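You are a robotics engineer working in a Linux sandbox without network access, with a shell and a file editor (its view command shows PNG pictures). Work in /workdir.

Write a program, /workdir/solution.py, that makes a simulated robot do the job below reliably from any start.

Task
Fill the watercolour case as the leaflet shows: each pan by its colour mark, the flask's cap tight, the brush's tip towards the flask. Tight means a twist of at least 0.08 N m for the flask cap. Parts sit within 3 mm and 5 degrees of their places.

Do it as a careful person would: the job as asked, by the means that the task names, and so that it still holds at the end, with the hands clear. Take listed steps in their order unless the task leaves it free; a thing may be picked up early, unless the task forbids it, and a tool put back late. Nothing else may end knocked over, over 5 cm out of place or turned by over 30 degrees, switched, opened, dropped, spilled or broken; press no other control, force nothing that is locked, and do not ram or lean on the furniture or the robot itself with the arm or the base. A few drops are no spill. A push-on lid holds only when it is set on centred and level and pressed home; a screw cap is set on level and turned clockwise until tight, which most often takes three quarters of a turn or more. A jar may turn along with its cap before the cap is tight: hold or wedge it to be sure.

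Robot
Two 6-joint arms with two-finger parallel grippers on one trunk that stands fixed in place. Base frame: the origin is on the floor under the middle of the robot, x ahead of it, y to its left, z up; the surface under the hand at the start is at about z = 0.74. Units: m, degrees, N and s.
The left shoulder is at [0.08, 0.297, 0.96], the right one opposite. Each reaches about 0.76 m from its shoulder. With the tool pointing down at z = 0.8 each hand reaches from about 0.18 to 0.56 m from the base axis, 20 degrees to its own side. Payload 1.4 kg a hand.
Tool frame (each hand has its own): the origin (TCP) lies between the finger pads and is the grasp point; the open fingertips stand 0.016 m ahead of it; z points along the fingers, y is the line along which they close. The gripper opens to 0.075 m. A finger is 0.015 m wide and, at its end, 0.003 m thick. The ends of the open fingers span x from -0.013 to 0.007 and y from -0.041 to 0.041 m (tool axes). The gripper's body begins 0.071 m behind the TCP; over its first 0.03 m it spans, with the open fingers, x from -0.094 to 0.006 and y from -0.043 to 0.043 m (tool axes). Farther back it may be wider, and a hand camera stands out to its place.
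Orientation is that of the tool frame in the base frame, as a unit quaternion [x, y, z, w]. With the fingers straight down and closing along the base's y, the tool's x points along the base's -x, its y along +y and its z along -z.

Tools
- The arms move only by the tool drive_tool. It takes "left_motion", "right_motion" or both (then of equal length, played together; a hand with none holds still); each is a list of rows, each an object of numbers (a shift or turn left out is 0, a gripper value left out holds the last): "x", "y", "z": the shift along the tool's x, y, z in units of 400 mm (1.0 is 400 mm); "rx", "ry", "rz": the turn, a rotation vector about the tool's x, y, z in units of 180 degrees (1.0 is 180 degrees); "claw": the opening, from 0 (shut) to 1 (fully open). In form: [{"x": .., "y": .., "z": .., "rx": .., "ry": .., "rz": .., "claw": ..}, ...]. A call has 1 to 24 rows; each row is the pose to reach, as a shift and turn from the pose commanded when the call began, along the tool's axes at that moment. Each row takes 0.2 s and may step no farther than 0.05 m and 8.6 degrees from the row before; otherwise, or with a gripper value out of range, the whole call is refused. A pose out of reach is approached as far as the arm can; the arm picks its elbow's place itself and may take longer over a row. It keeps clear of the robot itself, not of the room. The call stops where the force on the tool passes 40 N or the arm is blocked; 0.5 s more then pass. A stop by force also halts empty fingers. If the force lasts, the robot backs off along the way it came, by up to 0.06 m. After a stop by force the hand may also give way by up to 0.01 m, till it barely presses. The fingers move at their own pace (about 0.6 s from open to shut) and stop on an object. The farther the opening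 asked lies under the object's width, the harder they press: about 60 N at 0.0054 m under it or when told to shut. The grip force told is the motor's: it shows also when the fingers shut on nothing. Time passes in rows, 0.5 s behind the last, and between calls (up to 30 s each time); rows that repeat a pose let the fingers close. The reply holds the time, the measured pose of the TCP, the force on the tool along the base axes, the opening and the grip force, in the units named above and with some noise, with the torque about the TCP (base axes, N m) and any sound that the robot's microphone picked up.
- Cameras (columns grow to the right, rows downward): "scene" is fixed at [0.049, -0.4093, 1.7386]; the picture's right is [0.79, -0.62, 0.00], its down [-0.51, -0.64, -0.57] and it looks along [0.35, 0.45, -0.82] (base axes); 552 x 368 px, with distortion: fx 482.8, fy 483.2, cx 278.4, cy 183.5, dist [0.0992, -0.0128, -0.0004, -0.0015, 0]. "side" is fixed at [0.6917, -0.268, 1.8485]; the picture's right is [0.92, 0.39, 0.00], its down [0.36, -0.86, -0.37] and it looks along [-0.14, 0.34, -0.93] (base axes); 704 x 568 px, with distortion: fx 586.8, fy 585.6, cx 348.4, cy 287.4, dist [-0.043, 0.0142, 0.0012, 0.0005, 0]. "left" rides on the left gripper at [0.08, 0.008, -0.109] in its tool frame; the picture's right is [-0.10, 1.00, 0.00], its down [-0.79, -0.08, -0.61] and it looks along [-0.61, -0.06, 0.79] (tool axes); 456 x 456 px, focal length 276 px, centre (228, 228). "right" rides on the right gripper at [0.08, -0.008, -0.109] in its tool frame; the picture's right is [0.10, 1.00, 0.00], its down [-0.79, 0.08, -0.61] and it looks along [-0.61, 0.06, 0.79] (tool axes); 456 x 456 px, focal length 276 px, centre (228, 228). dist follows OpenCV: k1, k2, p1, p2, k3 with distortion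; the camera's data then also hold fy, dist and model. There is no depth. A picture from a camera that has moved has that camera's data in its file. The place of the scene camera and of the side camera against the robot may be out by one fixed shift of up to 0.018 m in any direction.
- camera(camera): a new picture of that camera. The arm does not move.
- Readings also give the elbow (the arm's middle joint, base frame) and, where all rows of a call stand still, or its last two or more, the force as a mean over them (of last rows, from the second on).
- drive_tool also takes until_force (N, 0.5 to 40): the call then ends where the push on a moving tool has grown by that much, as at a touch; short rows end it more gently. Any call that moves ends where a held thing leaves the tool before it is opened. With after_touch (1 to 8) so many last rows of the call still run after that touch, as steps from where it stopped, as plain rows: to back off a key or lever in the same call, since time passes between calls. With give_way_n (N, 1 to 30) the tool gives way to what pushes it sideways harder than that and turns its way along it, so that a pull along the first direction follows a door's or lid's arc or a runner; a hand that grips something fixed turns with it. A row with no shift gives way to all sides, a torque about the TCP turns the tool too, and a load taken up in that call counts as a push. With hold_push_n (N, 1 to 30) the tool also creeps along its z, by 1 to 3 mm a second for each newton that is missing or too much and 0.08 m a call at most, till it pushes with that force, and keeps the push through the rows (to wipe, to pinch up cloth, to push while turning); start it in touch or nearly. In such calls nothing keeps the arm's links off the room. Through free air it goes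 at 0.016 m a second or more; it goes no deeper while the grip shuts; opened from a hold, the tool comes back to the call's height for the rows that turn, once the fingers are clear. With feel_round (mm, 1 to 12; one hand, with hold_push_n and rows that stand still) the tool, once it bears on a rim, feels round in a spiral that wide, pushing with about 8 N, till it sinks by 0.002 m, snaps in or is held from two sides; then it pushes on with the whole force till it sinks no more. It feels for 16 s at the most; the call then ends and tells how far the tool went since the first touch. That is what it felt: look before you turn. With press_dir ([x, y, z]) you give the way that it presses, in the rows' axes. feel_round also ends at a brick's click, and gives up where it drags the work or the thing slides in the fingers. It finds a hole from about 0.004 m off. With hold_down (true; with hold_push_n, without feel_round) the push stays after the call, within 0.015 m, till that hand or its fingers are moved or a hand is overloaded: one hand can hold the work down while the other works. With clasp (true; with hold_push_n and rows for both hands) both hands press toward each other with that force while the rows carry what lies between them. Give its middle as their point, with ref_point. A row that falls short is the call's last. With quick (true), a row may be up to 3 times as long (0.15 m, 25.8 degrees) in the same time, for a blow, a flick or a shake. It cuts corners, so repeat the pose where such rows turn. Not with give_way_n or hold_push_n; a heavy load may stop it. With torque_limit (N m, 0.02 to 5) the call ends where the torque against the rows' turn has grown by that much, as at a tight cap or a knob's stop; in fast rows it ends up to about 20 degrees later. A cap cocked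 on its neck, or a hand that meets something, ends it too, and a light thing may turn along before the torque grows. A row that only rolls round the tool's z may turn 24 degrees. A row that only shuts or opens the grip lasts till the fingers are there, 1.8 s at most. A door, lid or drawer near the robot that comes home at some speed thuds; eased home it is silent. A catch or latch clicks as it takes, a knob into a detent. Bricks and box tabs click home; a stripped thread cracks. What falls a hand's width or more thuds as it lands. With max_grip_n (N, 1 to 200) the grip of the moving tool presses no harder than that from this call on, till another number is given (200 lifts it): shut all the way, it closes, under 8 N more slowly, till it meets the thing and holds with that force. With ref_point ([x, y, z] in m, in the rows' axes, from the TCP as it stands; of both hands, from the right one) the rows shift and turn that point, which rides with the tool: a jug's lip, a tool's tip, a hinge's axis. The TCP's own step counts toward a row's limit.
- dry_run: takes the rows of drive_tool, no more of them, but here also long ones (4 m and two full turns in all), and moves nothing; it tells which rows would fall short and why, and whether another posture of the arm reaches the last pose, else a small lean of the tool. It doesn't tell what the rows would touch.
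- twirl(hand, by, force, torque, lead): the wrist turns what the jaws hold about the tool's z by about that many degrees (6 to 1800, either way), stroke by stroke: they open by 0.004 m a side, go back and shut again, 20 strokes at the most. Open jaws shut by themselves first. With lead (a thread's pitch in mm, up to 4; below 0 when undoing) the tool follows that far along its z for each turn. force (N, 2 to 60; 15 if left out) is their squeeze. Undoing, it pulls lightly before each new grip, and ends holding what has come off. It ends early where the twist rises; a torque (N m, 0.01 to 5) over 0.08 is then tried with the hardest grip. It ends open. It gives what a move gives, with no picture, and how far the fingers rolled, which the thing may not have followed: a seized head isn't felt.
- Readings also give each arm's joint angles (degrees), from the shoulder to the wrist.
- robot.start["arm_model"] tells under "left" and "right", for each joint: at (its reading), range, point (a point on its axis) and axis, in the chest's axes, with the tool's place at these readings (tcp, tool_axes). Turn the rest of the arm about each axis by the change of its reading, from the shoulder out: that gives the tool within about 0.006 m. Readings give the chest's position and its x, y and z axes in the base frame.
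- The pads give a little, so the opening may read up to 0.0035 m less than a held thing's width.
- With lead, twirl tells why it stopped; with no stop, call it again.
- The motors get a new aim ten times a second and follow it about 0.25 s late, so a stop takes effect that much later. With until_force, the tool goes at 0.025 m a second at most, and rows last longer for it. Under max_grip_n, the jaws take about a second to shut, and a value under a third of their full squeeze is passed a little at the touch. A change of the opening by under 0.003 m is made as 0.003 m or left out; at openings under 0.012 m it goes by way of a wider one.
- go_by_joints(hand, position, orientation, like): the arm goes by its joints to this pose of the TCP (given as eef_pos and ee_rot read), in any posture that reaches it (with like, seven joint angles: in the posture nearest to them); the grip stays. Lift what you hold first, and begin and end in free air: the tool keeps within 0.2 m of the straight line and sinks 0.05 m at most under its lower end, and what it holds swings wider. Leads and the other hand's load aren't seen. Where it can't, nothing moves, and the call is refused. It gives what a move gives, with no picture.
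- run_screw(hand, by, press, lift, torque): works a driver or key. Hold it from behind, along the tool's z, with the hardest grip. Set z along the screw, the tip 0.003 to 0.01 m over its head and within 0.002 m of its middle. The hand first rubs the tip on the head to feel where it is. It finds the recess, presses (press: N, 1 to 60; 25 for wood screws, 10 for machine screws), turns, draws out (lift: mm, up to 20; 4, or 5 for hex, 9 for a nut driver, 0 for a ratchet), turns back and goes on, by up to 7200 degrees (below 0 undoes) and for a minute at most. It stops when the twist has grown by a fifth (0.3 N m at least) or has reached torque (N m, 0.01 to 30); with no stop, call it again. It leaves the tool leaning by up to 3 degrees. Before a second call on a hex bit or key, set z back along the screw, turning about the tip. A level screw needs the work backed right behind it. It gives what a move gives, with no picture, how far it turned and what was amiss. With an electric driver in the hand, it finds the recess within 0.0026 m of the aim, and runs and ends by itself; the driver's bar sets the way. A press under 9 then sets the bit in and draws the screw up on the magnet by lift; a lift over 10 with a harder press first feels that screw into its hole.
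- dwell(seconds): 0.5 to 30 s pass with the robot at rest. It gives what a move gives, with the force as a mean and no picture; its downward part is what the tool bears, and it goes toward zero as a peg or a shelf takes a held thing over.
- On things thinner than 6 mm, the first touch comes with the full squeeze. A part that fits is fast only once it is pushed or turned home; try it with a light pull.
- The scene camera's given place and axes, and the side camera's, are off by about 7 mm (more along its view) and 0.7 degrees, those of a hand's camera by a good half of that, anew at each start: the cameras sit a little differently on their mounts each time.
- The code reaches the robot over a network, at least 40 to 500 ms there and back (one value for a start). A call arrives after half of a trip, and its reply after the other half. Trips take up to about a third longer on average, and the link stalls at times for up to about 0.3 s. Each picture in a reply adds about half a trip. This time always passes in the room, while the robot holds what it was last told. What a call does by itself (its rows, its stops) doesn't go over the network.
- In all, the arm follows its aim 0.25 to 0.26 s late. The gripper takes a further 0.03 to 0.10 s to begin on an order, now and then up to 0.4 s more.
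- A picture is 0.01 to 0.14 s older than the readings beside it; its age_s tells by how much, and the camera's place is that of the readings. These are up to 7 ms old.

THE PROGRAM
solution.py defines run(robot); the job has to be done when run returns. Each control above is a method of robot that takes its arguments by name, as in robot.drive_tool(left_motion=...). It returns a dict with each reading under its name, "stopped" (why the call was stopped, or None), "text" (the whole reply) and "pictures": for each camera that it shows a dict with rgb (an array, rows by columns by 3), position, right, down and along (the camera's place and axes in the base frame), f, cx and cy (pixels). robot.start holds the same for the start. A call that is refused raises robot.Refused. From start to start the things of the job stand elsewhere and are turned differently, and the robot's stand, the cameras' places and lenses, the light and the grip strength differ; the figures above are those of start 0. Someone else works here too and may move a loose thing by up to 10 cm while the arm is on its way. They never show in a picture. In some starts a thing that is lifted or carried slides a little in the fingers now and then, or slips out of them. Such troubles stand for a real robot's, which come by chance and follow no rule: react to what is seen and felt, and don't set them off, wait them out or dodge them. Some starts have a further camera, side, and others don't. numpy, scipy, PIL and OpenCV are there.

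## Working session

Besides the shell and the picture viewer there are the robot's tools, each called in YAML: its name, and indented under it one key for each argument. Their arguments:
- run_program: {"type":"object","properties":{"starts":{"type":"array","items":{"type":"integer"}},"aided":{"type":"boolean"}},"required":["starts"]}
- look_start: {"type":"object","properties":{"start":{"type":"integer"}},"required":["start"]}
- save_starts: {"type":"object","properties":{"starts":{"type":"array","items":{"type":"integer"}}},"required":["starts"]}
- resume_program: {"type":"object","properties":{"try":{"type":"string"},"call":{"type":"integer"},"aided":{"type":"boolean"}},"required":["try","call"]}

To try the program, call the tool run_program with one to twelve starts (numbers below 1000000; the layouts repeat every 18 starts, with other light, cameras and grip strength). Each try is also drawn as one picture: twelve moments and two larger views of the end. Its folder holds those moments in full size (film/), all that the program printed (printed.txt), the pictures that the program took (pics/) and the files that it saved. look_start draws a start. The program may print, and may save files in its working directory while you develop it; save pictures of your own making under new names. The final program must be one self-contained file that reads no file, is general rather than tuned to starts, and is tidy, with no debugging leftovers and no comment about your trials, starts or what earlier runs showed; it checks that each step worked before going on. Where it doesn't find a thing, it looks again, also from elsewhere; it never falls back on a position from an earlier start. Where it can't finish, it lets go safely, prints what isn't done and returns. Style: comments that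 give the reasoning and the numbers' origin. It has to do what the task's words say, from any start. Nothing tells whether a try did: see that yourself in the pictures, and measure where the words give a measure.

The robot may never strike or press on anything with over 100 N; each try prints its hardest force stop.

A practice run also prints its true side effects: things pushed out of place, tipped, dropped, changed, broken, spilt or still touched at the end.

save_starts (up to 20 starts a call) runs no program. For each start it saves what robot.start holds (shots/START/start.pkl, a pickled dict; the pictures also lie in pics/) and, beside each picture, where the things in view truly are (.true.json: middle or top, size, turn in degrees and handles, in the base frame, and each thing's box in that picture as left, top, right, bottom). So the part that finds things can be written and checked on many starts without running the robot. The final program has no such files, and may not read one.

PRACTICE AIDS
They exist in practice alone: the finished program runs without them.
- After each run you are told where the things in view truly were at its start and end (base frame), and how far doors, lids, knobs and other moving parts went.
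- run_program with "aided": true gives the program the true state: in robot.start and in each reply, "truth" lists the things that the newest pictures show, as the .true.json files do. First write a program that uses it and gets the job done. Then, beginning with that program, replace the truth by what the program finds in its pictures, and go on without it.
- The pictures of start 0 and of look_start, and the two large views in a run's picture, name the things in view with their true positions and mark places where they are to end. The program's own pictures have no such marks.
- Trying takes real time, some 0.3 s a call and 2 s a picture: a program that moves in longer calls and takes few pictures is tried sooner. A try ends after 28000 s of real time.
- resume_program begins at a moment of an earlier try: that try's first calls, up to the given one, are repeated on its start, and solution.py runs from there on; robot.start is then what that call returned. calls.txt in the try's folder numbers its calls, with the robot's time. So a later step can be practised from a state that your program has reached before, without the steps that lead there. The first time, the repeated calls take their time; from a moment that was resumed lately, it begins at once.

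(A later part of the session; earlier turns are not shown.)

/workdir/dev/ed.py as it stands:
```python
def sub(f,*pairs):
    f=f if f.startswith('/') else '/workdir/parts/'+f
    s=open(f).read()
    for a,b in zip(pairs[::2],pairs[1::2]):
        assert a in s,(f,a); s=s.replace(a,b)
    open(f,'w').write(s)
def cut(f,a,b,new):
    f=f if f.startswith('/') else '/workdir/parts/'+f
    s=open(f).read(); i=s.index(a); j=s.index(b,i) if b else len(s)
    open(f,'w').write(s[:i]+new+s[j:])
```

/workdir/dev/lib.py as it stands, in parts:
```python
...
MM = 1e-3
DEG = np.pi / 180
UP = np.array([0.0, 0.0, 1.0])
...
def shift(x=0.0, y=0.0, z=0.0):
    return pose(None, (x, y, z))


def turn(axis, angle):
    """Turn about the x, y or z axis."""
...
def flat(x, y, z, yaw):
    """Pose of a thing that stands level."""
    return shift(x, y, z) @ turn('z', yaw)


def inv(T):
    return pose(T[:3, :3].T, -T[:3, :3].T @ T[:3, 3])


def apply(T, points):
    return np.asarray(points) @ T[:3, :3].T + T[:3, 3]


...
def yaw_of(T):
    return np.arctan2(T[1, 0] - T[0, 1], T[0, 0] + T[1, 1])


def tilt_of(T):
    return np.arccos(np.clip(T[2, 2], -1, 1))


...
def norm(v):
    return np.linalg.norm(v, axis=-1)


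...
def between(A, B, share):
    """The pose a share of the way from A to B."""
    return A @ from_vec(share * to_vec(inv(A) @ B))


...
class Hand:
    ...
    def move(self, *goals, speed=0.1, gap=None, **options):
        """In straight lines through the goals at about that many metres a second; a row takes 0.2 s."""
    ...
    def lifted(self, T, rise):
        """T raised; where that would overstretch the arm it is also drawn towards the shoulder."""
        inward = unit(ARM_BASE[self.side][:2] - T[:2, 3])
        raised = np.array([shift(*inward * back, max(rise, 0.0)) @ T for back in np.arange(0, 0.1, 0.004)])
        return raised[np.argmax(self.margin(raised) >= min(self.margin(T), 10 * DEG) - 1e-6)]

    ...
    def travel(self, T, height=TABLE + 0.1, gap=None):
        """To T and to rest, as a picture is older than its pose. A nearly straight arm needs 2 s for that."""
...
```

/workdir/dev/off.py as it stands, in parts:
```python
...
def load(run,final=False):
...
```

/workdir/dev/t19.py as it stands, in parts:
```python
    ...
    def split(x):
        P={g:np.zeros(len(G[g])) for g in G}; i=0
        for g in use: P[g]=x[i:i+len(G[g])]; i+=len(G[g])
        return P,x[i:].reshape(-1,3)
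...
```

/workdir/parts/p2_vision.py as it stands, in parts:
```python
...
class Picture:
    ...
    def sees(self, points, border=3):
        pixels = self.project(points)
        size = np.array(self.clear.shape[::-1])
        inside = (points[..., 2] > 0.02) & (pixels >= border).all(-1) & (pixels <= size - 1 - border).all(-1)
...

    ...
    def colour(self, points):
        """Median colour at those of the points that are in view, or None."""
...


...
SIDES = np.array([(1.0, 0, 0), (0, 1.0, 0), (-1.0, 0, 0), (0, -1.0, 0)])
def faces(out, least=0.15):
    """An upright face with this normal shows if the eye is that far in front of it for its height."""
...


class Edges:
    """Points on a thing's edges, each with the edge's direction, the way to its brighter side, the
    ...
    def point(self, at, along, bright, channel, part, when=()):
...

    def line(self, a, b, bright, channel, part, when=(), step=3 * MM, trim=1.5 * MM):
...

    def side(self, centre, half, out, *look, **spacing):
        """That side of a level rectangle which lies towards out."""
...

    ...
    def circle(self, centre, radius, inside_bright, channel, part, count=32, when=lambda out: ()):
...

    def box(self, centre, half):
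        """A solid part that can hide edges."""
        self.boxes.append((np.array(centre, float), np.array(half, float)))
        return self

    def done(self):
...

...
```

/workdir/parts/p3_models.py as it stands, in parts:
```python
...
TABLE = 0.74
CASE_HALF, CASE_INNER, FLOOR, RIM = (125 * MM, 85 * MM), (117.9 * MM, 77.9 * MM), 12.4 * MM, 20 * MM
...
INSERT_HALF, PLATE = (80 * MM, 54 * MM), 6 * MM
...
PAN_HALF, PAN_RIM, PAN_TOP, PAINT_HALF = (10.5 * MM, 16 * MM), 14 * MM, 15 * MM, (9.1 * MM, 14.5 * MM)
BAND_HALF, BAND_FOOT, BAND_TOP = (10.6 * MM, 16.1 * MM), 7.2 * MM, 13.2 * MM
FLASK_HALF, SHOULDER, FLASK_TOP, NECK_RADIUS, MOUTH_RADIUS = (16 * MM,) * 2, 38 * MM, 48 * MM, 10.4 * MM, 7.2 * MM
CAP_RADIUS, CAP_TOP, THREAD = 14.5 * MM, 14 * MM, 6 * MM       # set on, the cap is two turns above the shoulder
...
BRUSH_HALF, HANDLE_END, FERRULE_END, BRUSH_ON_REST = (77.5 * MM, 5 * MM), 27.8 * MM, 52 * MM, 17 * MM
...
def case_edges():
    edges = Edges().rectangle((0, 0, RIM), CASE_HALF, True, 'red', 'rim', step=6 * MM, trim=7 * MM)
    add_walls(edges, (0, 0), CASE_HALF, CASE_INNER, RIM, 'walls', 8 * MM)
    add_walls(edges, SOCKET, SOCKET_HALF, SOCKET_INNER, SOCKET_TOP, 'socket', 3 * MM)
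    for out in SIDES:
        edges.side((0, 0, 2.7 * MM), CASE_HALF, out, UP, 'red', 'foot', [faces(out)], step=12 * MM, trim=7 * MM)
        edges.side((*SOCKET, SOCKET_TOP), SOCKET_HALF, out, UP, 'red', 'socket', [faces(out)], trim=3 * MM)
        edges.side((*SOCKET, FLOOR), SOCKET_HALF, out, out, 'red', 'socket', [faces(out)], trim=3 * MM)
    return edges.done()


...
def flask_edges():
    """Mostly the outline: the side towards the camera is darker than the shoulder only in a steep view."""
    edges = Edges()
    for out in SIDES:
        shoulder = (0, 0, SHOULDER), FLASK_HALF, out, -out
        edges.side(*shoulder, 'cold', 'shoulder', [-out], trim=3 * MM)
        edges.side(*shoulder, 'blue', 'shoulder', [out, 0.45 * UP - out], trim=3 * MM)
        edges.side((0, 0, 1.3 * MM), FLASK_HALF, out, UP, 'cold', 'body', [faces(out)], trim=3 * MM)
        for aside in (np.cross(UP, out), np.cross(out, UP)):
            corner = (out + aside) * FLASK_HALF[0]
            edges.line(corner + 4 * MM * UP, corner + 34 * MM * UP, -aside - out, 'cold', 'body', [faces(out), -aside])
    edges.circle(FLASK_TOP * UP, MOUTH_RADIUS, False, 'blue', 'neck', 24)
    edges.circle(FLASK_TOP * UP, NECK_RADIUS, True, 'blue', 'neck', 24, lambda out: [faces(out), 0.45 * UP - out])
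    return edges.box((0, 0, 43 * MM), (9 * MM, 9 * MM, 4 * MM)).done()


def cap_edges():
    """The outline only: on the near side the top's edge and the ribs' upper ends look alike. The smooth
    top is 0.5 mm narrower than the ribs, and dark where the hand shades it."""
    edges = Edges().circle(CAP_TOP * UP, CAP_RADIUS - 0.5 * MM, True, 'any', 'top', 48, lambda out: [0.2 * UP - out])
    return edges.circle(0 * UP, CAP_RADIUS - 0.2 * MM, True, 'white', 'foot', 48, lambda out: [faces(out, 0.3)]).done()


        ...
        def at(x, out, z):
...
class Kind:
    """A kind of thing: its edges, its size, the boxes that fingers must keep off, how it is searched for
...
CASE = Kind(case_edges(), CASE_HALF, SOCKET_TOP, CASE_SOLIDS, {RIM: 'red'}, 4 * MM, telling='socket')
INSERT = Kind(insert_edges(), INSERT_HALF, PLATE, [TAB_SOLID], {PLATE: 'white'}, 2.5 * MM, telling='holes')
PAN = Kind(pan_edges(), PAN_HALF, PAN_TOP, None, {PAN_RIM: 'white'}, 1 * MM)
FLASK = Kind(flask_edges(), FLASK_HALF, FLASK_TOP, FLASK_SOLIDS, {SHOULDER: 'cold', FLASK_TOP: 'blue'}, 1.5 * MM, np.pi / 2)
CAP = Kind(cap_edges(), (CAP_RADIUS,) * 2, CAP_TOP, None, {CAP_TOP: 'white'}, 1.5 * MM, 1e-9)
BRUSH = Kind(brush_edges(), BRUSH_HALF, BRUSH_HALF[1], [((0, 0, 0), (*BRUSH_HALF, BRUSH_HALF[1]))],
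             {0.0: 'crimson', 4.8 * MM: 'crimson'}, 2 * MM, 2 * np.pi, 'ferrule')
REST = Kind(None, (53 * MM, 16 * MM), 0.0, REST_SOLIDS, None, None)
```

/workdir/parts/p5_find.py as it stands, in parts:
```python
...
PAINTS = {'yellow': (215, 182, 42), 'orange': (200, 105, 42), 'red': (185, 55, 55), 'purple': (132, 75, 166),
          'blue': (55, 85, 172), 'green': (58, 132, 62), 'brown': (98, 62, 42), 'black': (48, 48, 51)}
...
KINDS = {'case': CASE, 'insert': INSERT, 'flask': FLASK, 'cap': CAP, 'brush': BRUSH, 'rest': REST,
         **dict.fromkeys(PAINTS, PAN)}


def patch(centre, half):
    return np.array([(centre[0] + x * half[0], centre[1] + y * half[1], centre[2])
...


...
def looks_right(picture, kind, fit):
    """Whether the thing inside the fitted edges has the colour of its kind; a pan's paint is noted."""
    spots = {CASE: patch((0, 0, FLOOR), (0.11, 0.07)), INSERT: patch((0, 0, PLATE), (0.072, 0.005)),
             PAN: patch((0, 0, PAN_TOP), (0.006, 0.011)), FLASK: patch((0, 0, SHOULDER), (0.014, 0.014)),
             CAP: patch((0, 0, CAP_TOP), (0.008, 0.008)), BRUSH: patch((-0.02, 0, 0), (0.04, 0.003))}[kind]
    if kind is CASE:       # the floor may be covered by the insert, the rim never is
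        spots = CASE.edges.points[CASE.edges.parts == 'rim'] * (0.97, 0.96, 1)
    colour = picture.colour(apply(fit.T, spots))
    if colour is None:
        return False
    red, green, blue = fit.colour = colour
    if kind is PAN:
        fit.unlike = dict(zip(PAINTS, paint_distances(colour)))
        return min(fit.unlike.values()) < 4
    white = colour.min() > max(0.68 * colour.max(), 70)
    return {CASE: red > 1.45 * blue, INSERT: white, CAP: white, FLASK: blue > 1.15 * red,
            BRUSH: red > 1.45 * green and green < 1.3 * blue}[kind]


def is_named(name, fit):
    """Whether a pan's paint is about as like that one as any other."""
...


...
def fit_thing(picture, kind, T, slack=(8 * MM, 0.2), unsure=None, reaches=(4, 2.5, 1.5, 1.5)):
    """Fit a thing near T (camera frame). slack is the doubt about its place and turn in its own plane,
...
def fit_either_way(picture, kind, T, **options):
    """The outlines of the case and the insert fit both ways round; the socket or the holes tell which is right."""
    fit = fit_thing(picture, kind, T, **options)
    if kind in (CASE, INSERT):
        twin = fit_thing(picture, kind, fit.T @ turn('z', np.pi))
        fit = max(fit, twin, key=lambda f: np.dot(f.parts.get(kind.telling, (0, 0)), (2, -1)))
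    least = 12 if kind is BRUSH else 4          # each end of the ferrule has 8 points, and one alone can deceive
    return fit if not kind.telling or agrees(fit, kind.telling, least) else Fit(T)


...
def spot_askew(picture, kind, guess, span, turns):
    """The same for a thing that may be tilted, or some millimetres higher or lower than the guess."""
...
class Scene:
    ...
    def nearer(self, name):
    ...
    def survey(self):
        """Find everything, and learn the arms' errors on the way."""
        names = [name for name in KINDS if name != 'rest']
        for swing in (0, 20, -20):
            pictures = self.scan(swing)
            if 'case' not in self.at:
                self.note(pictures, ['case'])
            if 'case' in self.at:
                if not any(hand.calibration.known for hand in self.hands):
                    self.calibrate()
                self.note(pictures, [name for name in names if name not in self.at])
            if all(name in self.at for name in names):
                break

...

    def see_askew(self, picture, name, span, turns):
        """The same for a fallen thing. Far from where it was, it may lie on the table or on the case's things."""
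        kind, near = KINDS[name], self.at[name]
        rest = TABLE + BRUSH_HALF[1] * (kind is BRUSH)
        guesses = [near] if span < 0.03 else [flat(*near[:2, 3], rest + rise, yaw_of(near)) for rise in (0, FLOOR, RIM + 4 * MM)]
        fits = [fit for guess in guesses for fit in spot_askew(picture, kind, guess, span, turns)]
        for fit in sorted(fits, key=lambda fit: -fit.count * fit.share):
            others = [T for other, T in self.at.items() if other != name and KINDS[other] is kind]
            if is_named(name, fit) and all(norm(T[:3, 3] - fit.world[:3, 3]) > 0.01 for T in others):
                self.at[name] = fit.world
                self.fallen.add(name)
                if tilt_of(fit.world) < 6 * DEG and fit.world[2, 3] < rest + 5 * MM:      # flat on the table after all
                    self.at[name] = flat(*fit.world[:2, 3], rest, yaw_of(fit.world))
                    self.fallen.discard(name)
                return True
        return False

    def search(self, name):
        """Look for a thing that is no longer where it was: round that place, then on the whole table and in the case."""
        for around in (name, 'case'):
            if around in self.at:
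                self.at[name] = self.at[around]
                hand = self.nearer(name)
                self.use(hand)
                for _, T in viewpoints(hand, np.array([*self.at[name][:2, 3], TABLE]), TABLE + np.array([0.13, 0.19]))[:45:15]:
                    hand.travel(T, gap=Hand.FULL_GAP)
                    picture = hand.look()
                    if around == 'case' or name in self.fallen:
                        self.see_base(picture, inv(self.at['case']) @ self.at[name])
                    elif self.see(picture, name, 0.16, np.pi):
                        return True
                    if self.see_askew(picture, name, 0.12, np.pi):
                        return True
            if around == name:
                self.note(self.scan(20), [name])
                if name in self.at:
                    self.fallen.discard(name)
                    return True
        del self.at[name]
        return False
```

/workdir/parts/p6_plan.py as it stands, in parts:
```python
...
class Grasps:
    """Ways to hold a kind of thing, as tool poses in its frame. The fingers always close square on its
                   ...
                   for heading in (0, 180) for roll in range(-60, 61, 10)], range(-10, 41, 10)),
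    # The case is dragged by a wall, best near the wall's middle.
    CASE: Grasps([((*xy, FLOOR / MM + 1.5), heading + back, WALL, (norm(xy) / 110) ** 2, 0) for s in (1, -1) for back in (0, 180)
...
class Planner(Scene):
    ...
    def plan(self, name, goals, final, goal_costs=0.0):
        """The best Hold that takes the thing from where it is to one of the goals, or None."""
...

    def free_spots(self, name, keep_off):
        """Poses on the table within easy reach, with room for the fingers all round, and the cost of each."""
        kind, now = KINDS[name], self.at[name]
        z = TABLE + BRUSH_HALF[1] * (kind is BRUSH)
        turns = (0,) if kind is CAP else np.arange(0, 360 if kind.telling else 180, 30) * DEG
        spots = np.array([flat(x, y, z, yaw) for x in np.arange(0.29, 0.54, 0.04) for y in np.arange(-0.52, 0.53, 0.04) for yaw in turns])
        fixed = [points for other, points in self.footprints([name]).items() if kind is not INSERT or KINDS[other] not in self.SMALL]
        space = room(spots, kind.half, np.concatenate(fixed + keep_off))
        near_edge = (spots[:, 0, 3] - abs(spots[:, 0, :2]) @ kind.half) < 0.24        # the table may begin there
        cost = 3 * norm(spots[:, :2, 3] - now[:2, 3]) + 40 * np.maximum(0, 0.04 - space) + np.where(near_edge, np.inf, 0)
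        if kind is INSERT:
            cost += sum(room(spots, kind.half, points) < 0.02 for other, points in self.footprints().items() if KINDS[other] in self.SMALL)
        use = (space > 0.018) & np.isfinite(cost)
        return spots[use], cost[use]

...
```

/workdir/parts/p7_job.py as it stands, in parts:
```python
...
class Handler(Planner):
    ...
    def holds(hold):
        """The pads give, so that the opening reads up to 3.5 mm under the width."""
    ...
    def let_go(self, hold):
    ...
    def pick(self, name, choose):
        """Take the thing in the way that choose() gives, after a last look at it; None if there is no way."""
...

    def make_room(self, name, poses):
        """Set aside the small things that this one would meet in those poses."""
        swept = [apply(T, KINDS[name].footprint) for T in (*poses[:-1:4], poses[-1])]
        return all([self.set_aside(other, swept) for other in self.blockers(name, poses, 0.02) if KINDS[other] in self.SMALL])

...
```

View /tmp/v.png

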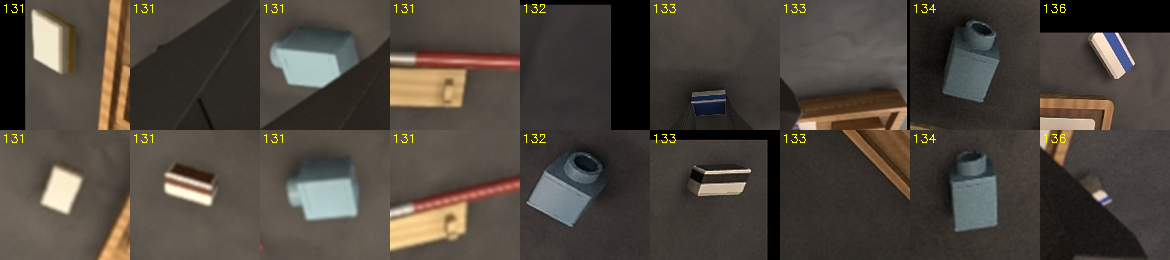

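```bash
cd /workdir/dev; cp -r ../parts /workdir/dev/parts_before_tumble; cat > e1.py <<'EOF'
from ed import *
sub('p2_vision.py',
'''    def box(self, centre, half):
''',
'''    def block(self, middle, half, low, high, channel, part, sides=SIDES):
        """The outline of a bright upright block: its top's far edges, its foot's near ones and the corners between."""
        for out in sides:
            self.side((*middle, high), half, out, -out, channel, part, [-out], trim=2.5 * MM)
            self.side((*middle, low), half, out, UP, channel, part, [faces(out)], trim=2.5 * MM)
            for aside in (np.cross(UP, out), np.cross(out, UP)):
                corner = (*middle, 0) + (out + aside) * (*half, 0)
                self.line(corner + low * UP, corner + high * UP, -aside - out, channel, part, [faces(out), -aside])
        return self

    def box(self, centre, half):
''')
cut('p3_models.py', '''    edges = Edges()
    for out in SIDES:
        shoulder = (0, 0, SHOULDER)''', '''    edges.circle(FLASK_TOP * UP, MOUTH_RADIUS''',
'''    edges = Edges().block((0, 0), FLASK_HALF, 1.3 * MM, SHOULDER, 'cold', 'body')
    for out in SIDES:
        edges.side((0, 0, SHOULDER), FLASK_HALF, out, -out, 'blue', 'shoulder', [out, 0.45 * UP - out], trim=3 * MM)
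''')
sub('p3_models.py',
'''def cap_edges():
''',
'''def lying_flask_edges():
    """With the neck along x. From the foot's side the neck's end shows as an outline, from the other the mouth does."""
    radius, end, ahead = FLASK_HALF[0], FLASK_TOP - SHOULDER / 2, SIDES[0]
    edges = Edges().block((0, 0), (SHOULDER / 2, radius), 1 * MM, 2 * radius, 'cold', 'body')
    for angle in np.arange(0, 360, 20) * DEG:
        out, centre = np.array([0, np.cos(angle), np.sin(angle)]), end * ahead + radius * UP
        edges.point(centre + NECK_RADIUS * out, np.cross(ahead, out), -ahead, 'cold', 'neck', [0.3 * UP - ahead, out - 0.3 * UP])
        edges.point(centre + MOUTH_RADIUS * out, np.cross(ahead, out), out, 'blue', 'neck', [faces(ahead, 0.3)])
    return edges.box((end - 6 * MM, 0, radius), (5 * MM, 9 * MM, 9 * MM)).done()


def lying_pan_edges():
    """On a long side, with the paint towards x: the white foot, and the thin white rim beyond the band."""
    top, length, band, rim = 2 * PAN_HALF[0], PAN_HALF[1], BAND_FOOT - PAN_TOP / 2, BAND_TOP - PAN_TOP / 2
    edges = Edges().block(((band - PAN_TOP / 2) / 2, 0), (BAND_FOOT / 2, length), 0.5 * MM, top, 'white', 'foot', SIDES[1:])
    edges.line((band, -length, top), (band, length, top), (-1, 0, 0), 'white', 'band')
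    return edges.line((rim, -length, top), (rim, length, top), (1, 0, 0), 'white', 'rim').done()


def cap_edges():
''',
'''REST = Kind(''',
'''# What slips from the fingers may tumble. A quarter turn about its y stands it up, or lays the upturned pan on its side.
LYING_FLASK = Kind(lying_flask_edges(), (SHOULDER / 2, FLASK_HALF[0]), 2 * FLASK_HALF[0], None,
                   {2 * FLASK_HALF[0]: 'cold'}, 1.5 * MM, telling='neck')
LYING_PAN = Kind(lying_pan_edges(), (PAN_TOP / 2, PAN_HALF[1]), 2 * PAN_HALF[0], None,
                 {2 * PAN_HALF[0]: 'white'}, 1 * MM, 2 * np.pi, 'rim')
UPTURNED_PAN = Kind(Edges().block((0, 0), PAN_HALF, PAN_TOP - BAND_FOOT, PAN_TOP, 'white', 'foot').done(),
                    PAN_HALF, PAN_TOP, None, {PAN_TOP: 'white'}, 1 * MM)
REST = Kind(''')
sub('p5_find.py',
'''         **dict.fromkeys(PAINTS, PAN)}
''',
'''         **dict.fromkeys(PAINTS, PAN)}
TUMBLED = {FLASK: {'lying flask': LYING_FLASK}, PAN: {'lying pan': LYING_PAN, 'upturned pan': UPTURNED_PAN}}
KINDS.update(**TUMBLED[FLASK], **TUMBLED[PAN])
''',
'''    spots = {CASE: patch((0, 0, FLOOR), (0.11, 0.07)), INSERT: patch((0, 0, PLATE), (0.072, 0.005)),
             PAN: patch((0, 0, PAN_TOP), (0.006, 0.011)), FLASK: patch((0, 0, SHOULDER), (0.014, 0.014)),
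             CAP: patch((0, 0, CAP_TOP), (0.008, 0.008)), BRUSH: patch((-0.02, 0, 0), (0.04, 0.003))}[kind]
    if kind is CASE:       # the floor may be covered by the insert, the rim never is
        spots = CASE.edges.points[CASE.edges.parts == 'rim'] * (0.97, 0.96, 1)
''',
'''    spots = {CASE: CASE.edges.points[CASE.edges.parts == 'rim'] * (0.97, 0.96, 1),          # the floor may be covered
             INSERT: patch((0, 0, PLATE), (0.072, 0.005)), FLASK: patch((0, 0, SHOULDER), (0.014, 0.014)),
             BRUSH: patch((-0.02, 0, 0), (0.04, 0.003)), LYING_PAN: patch((-0.004, 0, kind.height), (0.002, 0.012)),
             }.get(kind, patch((0, 0, kind.height), 0.6 * kind.half))
''',
'''    white = colour.min() > max(0.68 * colour.max(), 70)
    return {CASE: red > 1.45 * blue, INSERT: white, CAP: white, FLASK: blue > 1.15 * red,
            BRUSH: red > 1.45 * green and green < 1.3 * blue}[kind]
''',
'''    if kind in (FLASK, LYING_FLASK):
        return blue > 1.15 * red and max(red, 0.75 * blue) < green < 1.2 * blue
    white = colour.min() > max(0.68 * colour.max(), 70)
    return {CASE: red > 1.45 * blue, BRUSH: red > 1.45 * green and green < 1.3 * blue}.get(kind, white)
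''',
'''    """The outlines of the case and the insert fit both ways round; the socket or the holes tell which is right."""
    fit = fit_thing(picture, kind, T, **options)
    if kind in (CASE, INSERT):
''',
'''    """Where an outline fits both ways round, the telling part shows which is right."""
    fit = fit_thing(picture, kind, T, **options)
    if kind.telling and kind.period == np.pi:
''',
'''        names = [name for name in KINDS if name != 'rest']
''',
'''        names = ['case', *self.places]
''')
cut('p5_find.py', '''    def see_askew(self''', '''    def search(self''',
'''    def has_room(self, name, T):
        """Whether a thing can be at T: not sunk into the table or the case's floor, nor where another is."""
        in_case = (abs(apply(inv(self.at['case']), T[:3, 3])[:2]) < CASE_INNER).all()
        others = [at for other, at in self.at.items() if other != name and KINDS[other] in (PAN, FLASK, CAP)]
        return (T[2, 3] > TABLE + FLOOR * in_case - 3.5 * MM
                and all(norm((at - T)[:3, 3] * (1, 1, 1.4)) > 0.014 for at in others))

    def see_askew(self, picture, name, span, turns):
        """The same for a fallen thing. Far from where it was, it may lie on the table or on the case's things,
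        and it may have tumbled; it then goes by the name of that form till it has been stood up."""
        near, wide, found = self.at[name], span > 0.03, []
        rest = TABLE + BRUSH_HALF[1] * (name == 'brush')
        guesses = [flat(*near[:2, 3], rest + rise, yaw_of(near)) for rise in (0, FLOOR, RIM + 4 * MM)] if wide else [near]
        for form, guess in itertools.product((name, *TUMBLED.get(KINDS[name], ())) if wide else (name,), guesses):
            found += [(fit.count * fit.share ** 3, form, fit.world) for fit in spot_askew(picture, KINDS[form], guess, span, turns)
                      if is_named(form, fit) and self.has_room(name, fit.world) and (form == name or fit.share > 0.8)]
        if not found:
            return False
        _, form, T = max(found, key=lambda entry: entry[0])
        del self.at[name]
        self.at[form] = T
        self.fallen.add(form)
        if tilt_of(T) < 6 * DEG and T[2, 3] < rest + 5 * MM:          # flat on the table after all
            self.at[form] = flat(*T[:2, 3], rest, yaw_of(T))
            self.fallen.discard(form)
        return True

''')
sub('p5_find.py',
'''                    if self.see_askew(picture, name, 0.12, np.pi):
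                        return True
''',
'''                    if self.see_askew(picture, name, 0.12, np.pi):
                        return name in self.at
''')
sub('p6_plan.py',
'''    # The case is dragged''',
'''    **{kind: Grasps([((0, 0, height), heading, 2 * kind.half[1] / MM, 0, 0) for heading in (0, 180)], range(-45, 46, 5))
       for kind, height in ((LYING_FLASK, 12), (LYING_PAN, 7), (UPTURNED_PAN, 4))},
    # The case is dragged''')
sub('p7_job.py',
'''    def make_room(self''',
'''    def stand_up(self, form):
        """Take a tumbled thing with the fingers leaning one way and put it down, leaning the other way, on the
        edge of its foot: so far past its balance that it drops upright. Where the arm can't lean that far,
        the thing is only brought nearer. True if it was moved."""
        kind = KINDS[form]
        edge, balance = shift(-kind.half[0]), np.arctan2(kind.half[0], kind.height / 2)
        angles = np.array([0, *np.minimum(balance + np.array([15, 22, 30, 40]) * DEG, np.pi / 2)])
        tips = np.array([edge @ turn('y', -angle) @ inv(edge) for angle in angles])

        def choose():
            spots, costs = self.free_spots(form, [], 0.03)
            best = np.argsort(costs)[:80]
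            return self.plan(form, (spots[best, None] @ tips).reshape(-1, 4, 4), False,
                             costs[best, None] + (12, 3, 1.5, 0.5, 0)) if len(best) else None

        hold = self.pick(form, choose)
        if hold:
            T = hold.goal @ hold.grasp
            hold.hand.travel(hold.hand.lifted(T, 0.02), TABLE + 0.1)
            if self.holds(hold):
                hold.hand.move(shift(z=-1 * MM) @ T, speed=0.03)
            self.at[form] = hold.pose
            self.let_go(hold)
        return bool(hold)

    def search(self, name):
        """A thing that is found tumbled is stood up, and looked for again."""
        for _ in range(5):
            if super().search(name):
                return True
            form = next((form for form in TUMBLED.get(KINDS[name], ()) if form in self.at), None)
            if form is None or not self.stand_up(form) and form in self.at:
                return False
            if form in self.at:
                self.at[name] = self.at.pop(form)
                self.fallen.add(name)
        return False

    def make_room(self''')
sub('p6_plan.py',
'''    def free_spots(self, name, keep_off):''', '''    def free_spots(self, name, keep_off, margin=0.018):''',
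'''(space > 0.018)''', '''(space > margin)''',
'''np.arange(0, 360 if kind.telling else 180, 30)''', '''np.arange(0, 180 if kind in (PAN, FLASK) else 360, 30)''')
EOF
python3 e1.py; sh build.sh; cat > t45.py <<'EOF'
from off import *
cols=[]
for run in sorted(glob.glob('/workdir/runs/043*')+glob.glob('/workdir/runs/037*')):
    ps,_=load(run.split('/')[-1],True); sh=[]
    for p in ps[30:]:
        if 'flask' in p.at and 'flask' not in p.placed and p.gap>0.036:
            T=inv(p.T)@p.at['flask']
            if p.sees(T[None,:3,3],30)[0] and T[2,3]<.3:
                f=fit_thing(p,FLASK,T)
                if f.whole>.6: ok=looks_right(p,FLASK,f); sh.append((f.share,ok)); cols.append(f.colour)
    print(run[-3:],len(sh),np.round(np.min(sh,0),2),np.round(np.mean(sh,0),2))
c=np.array(cols); print(np.percentile(np.c_[c[:,2]/c[:,0],c[:,1]/c[:,0],c[:,1]/c[:,2]],[0,5,50,95,100],axis=0))
EOF
python3 t45.py
```

```text
118 2 [0.76 1.  ] [0.82 1.  ]
119 3 [0.82 1.  ] [0.93 1.  ]
120 4 [0.69 1.  ] [0.8 1. ]
121 1 [0.81 1.  ] [0.81 1.  ]
122 4 [0.74 1.  ] [0.82 1.  ]
123 7 [0.8 1. ] [0.91 1.  ]
124 4 [0.67 1.  ] [0.83 1.  ]
125 2 [0.77 1.  ] [0.8 1. ]
126 3 [0.77 1.  ] [0.9 1. ]
128 1 [0.78 1.  ] [0.78 1.  ]
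129 4 [0.85 1.  ] [0.92 1.  ]
135 4 [0.78 1.  ] [0.89 1.  ]
[[1.33 1.21 0.81]
 [1.38 1.23 0.84]
 [1.46 1.27 0.88]
 [1.56 1.33 0.91]
 [1.7  1.38 0.91]]
```

```bash
cd /workdir; ls; ls dev dev/parts; wc -l dev/parts/*.py; cat dev/build.sh; cat dev/x7.py; cat dev/x13.py
```

```text
dev
parts
pics
runs
shots
solution.py
start0
dev:
__pycache__
a.py
build.sh
cov.py
drv.py
e1.py
ed.py
ev.py
hooks.py
id1.py
id2.py
id3.py
id5.pkl
kin0.py
lay.py
lg.sh
lib.py
m.py
meas1.py
meas2.py
meas3.py
off.py
par.py
parts_before_tumble
simple.py
sm.sh
t1.py
t10.py
t11.py
t12.py
t13.py
t14.py
t15.py
t16.py
t17.py
t18.py
t19.py
t2.py
t20.py
t21.py
t22.py
t23.py
t3.py
t30.py
t31.py
t4.py
t40.py
t41.py
t42.py
t43.py
t44.py
t45.py
t5.py
t6.py
t7.py
t8.py
t9.py
x1.py
x10.py
x11.py
x12.py
x13.py
x2.py
x3.py
x4.py
x5.py
x6.py
x7.py
x8.py
x9.py
cd /workdir/parts; cat p[0-9]*.py > /workdir/dev/lib.py
if [ -n "$1" ]; then cat /workdir/dev/lib.py /workdir/dev/hooks.py /workdir/dev/$1 > /workdir/solution.py; fi
def run(robot):
    try: _run(Counted(robot))
    finally: dump()
import random, os
random.seed(os.getcwd()); DROPPED = set()
_travel = Hand.travel
def _dropping(self, T, height=TABLE + 0.1, gap=None):
    h = self.hold
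    if h and h.name != 'case' and h.name not in DROPPED and sys._getframe(1).f_code.co_name == 'carry':
        DROPPED.add(h.name)
        if random.random() < (0.5 if h.name in PAINTS else 0.7):
            path = self.route(T, height); k = random.randint(1, len(path) - 1) if len(path) > 1 else 0
            if k: self.follow(path[:k])
            self.follow(path[k:k + 2], h.width + 0.008, 0)
            say('DROP', h.name, k, len(path), fp(h.pose))
            self.fingers(0)
            return False
    return _travel(self, T, height, gap)
Hand.travel = _dropping
_search = Job.search
def _s(self, name):
    n = len(PICS); r = _search(self, name)
    LAST['job'].at.setdefault(name, None)
    say('SEARCHED', name, r, len(PICS) - n, fp(self.at[name]) + true_of(name) if r else '')
    if self.at[name] is None: del self.at[name]
    return r
Job.search = _sls: cannot access 'dev/parts': No such file or directory
wc: 'dev/parts/*.py': No such file or directory
```

```bash
cd /workdir; cat dev/hooks.py; cat dev/parts/p1_geom.py dev/parts/p2_vision.py
```

```text
# ======== dev hooks
import pickle, time, sys, json, glob, types
np.set_printoptions(linewidth=200, suppress=True, precision=1)
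MD = np.repeat((1e3, 1 / DEG), 3)
PICS = []; STATES = {}; CALLS = [0]; DEPTH = [0]; LAST = {}
class Counted:
    def __init__(self, robot): self.r = robot; self.Refused = robot.Refused; self.start = robot.start
    def __getattr__(self, name):
        f = getattr(self.r, name)
        def g(**k):
            r = f(**k); CALLS[0] += 1
            if r.get('truth'): LAST['truth'] = r['truth']
            if r.get('t'): LAST['t'] = r['t']
            if r.get('stopped'): say('STOPPED', name, r['stopped'])
            if 'out of reach' in r.get('text', ''): say('SHORT', [l for l in r['text'].split('\n') if 'out of reach' in l])
            if name in ('twirl',): say([l for l in r['text'].split('\n') if not l.startswith(('left', 'right', 'chest'))], {k: v for k, v in r.items() if k not in ('text', 'truth', 'pictures') and not k.startswith(('left', 'right', 'chest'))})
            return r
        return g
LOG = open('dev.txt', 'a', buffering=1)
def say(*a): LOG.write(f"{CALLS[0]:4d} " + ' ' * DEPTH[0] + ' '.join(str(x) for x in a) + '\n')
def fp(T): return f'({T[0,3]*1e3:.1f},{T[1,3]*1e3:.1f},{T[2,3]*1e3-740:.1f},{yaw_of(T)/DEG:.1f})'
def fmt(x):
    if isinstance(x, Hold): return f'<{x.name} {x.hand.side} w{x.width*1e3:.0f} lean{np.degrees(np.arccos(np.clip(-x.taken[2,2],-1,1))):.0f} c{x.cost:.1f} gap{x.hand.gap*1e3:.1f}>'
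    if isinstance(x, Hand): return x.side
    if isinstance(x, Picture): return f'p{x.number}'
    if isinstance(x, Fit): return f'fit{x.count}/{x.share:.2f}'
    if isinstance(x, np.ndarray): return fp(x) if x.shape == (4, 4) else (f'way{len(x)}{fp(x[-1])}' if x.ndim == 3 else str(x))
    if isinstance(x, (float, np.floating)): return f'{x*1e3:.1f}m'
    if isinstance(x, (list, tuple)): return '[' + ','.join(fmt(y) for y in x[:6] if not (isinstance(y, np.ndarray) and y.ndim == 2 and y.shape != (4, 4))) + ']'
    if callable(x): return ''
    return str(x)
def trace(cls, name, enter=False, after=None):
    f = getattr(cls, name)
    def g(self, *a, **k):
        if enter: say('>', name, *map(fmt, a)); DEPTH[0] += 1
        old = a[0].grasp if name == 'see_held' else None
        try: r = f(self, *a, **k)
        finally:
            if enter: DEPTH[0] -= 1
        extra = to_vec(a[0].grasp @ inv(old)) * MD if old is not None else (after(self, a, r) if after else '')
        say('<' if enter else '', name, *([] if enter else map(fmt, a)), '=', fmt(r), extra)
        return r
    setattr(cls, name, g)
_look = Hand.look
def _logged_look(self):
    p = _look(self)
    p.number = len(PICS); job = LAST.get('job')
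    PICS.append(dict(jpg=cv2.imencode('.png', p.raw)[1], given=p.given, q=p.q, side=self.side, gap=self.gap, clear=np.packbits(p.clear), at=dict(job.at) if job else None,
        placed=set(job.placed) if job else None, truth=LAST.pop('truth', None), values=self.calibration.values, fingers=bool(self.calibration.fingers), cal=self.calibration))
    return p
Hand.look = _logged_look
def checkpoint(job, tag):
    rs = [h.robot for h in job.hands]
    for h in job.hands: h.robot = None; h.reply = {k: v for k, v in h.reply.items() if k not in ('pictures', 'truth')}
    STATES[CALLS[0]] = pickle.dumps(dict(job=plain(job), calls=CALLS[0]))
    for h, r in zip(job.hands, rs): h.robot = r
    say('CHECKPOINT', tag)
def plain(o):
    if isinstance(o, (Scene, Hand, Calibration, Fit)): return ('OBJ', type(o).__name__, {k: plain(v) for k, v in o.__dict__.items() if k != 'robot'})
    if isinstance(o, list): return [plain(x) for x in o]
    if isinstance(o, tuple): return tuple(plain(x) for x in o)
    return o
def unplain(o):
    if isinstance(o, tuple) and len(o) == 3 and isinstance(o[0], str) and o[0] == 'OBJ':
        x = object.__new__(globals()['Job' if o[1] in ('Handler', 'Job') and 'Job' in globals() else o[1]]); x.__dict__.update({k: unplain(v) for k, v in o[2].items()}); return x
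    if isinstance(o, list): return [unplain(x) for x in o]
    if isinstance(o, tuple): return tuple(unplain(x) for x in o)
    return o
def restore(robot, run, call):
    D = pickle.loads(pickle.load(open(glob.glob(f'/workdir/runs/{run}*/states.pkl')[0], 'rb'))[call])
    job = unplain(D['job']); CALLS[0] = call
    for h in job.hands:
        h.robot = robot; c = h.calibration; h.hold = None
        if len(c.values) == 13: c.values = np.r_[c.values[:12], 0, 0, c.values[12], 0, 0]
    job.__dict__.setdefault('fallen', set()); job.places['cap'] = shift(*SOCKET, FLOOR + SHOULDER)
    job.robot = robot; LAST['job'] = job
    return job
def dump(extra=None):
    pickle.dump(STATES, open('states.pkl', 'wb'))
    for p in PICS:
        c = p.pop('cal'); p.update(gain=c.gain, mount=c.given_mount)
    pickle.dump(dict(extra=extra, pics=PICS), open('log.pkl', 'wb'))
    import resource; say('PEAK MB', resource.getrusage(resource.RUSAGE_SELF).ru_maxrss // 1024)
def rms(c):
    out = []
    for place in {v[2] for v in c.views}:
        Ts = [c.tool(q) @ c.mount @ f.T for q, f, pl in c.views if pl == place]
        e = np.array([to_vec(inv(flat(*Ts[0][:2, 3], TABLE, yaw_of(Ts[0]))) @ T) for T in Ts]); e[:, [0, 1, 5]] -= e[:, [0, 1, 5]].mean(0); out += list(e)
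    return np.sqrt(np.mean(np.square(out), 0)) * MD if out else None
def cal(job):
    for h in job.hands:
        c = h.calibration
        say(h.side, bool(c.fingers), len(c.views), 'off', c.values[:6] / DEG, 'mount', c.values[6:12] * MD, 'base', c.values[12:] * MD[:5], 'rms', rms(c))
def true_of(name):
    t = PICS[-1]['truth']
    if not t: return ''
    t = t['things'] if isinstance(t, dict) else t
    at = LAST['job'].at.get(name)
    t = [x for x in t if x['name'].endswith('pan' if name in PAINTS else name)]
    if not t or at is None: return ''
    x = min(t, key=lambda x: norm(np.array(x['centre'][:2]) - at[:2, 3]))
    return f"true({x['centre'][0]*1e3:.0f},{x['centre'][1]*1e3:.0f},{x['foot_top_z'][0]*1e3-740:.0f},{x['yaw']:.0f},t{x['tilt']})"
for n in ('pick', 'set_aside', 'bring_case', 'pull_insert', 'search'): trace(Handler, n, True)
for n in ('see_held', 'close_on', 'case_route', 'carry'): trace(Handler, n)
trace(Handler, 'settle', after=lambda s, a, r: (a[0].pose[:3, 3] - a[1][:3, 3]) * 1e3)
trace(Handler, 'see', after=lambda s, a, r: fp(s.at[a[1]]) + true_of(a[1]))
trace(Handler, 'see_base', after=lambda s, a, r: fp(s.at['case']) + true_of('case'))
trace(Handler, 'view_case', after=lambda s, a, r: fp(s.at['case']) + true_of('case'))
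trace(Handler, 'calibrate', after=lambda s, a, r: cal(s))
trace(Handler, 'survey', after=lambda s, a, r: {k: fp(T) for k, T in s.at.items()})
for n in ('install', 'put_in'): trace(Job, n, True)
trace(Job, 'aim')
trace(Job, 'lower', after=lambda s, a, r: to_vec(inv(a[1]) @ a[0].pose) * MD)
trace(Job, 'tip_in', after=lambda s, a, r: to_vec(inv(a[1]) @ a[0].pose) * MD)
trace(Job, 'sits', after=lambda s, a, r: f"{fmt(s.__dict__.pop('fit', None))} {to_vec(s.__dict__.pop('off', np.eye(4))) * MD} {true_of(a[1])}")
trace(Job, 'tip_on', after=lambda s, a, r: to_vec(inv(a[1]) @ a[0].pose) * MD); trace(Job, 'tighten', True); trace(Job, 'put_back', True); trace(Job, 'achieve', True)
trace(Job, 'see_askew', after=lambda s, a, r: fp(s.at[a[1]]) + f't{tilt_of(s.at[a[1]])/DEG:.0f}' + true_of(a[1]))

trace(Job, 'inspect', True)
for n in ('survey', 'bring_case', 'calibrate', 'achieve'):
    def _wrap(n=n, f=getattr(Job, n)):
        def g(self, *a, **k):
            r = f(self, *a, **k)
            if DEPTH[0] == 0: checkpoint(self, f"{n} {a} t={LAST.get('t')} cpu={time.process_time():.0f}")
            return r
        setattr(Job, n, g)
    _wrap()
_init = Job.__init__
def _logged_init(self, robot):
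    _init(self, robot); LAST['job'] = self
Job.__init__ = _logged_init
_run = run
MOVES = []
_follow = Hand.follow
def _logged_follow(self, path, gap=None, rest=1, **o):
    q0 = self.q; was = self.astray
    r = _follow(self, path, gap, rest, **o)
    MOVES.append(dict(side=self.side, q0=q0, path=self.calibration.readings(np.array(path)), cmd=joints_for(self.side, self.command), q=self.q, ok=r and not was and not self.astray,
                      rest=rest, by=sys._getframe(1).f_code.co_name, by2=sys._getframe(2).f_code.co_name, held=self.hold.name if self.hold else None, call=CALLS[0]))
    return r
Hand.follow = _logged_follow
_dump = dump
def dump(extra=None):
    _dump(extra); pickle.dump(MOVES, open('moves.pkl', 'wb'))cat: dev/parts/p1_geom.py: No such file or directory
cat: dev/parts/p2_vision.py: No such file or directory
```

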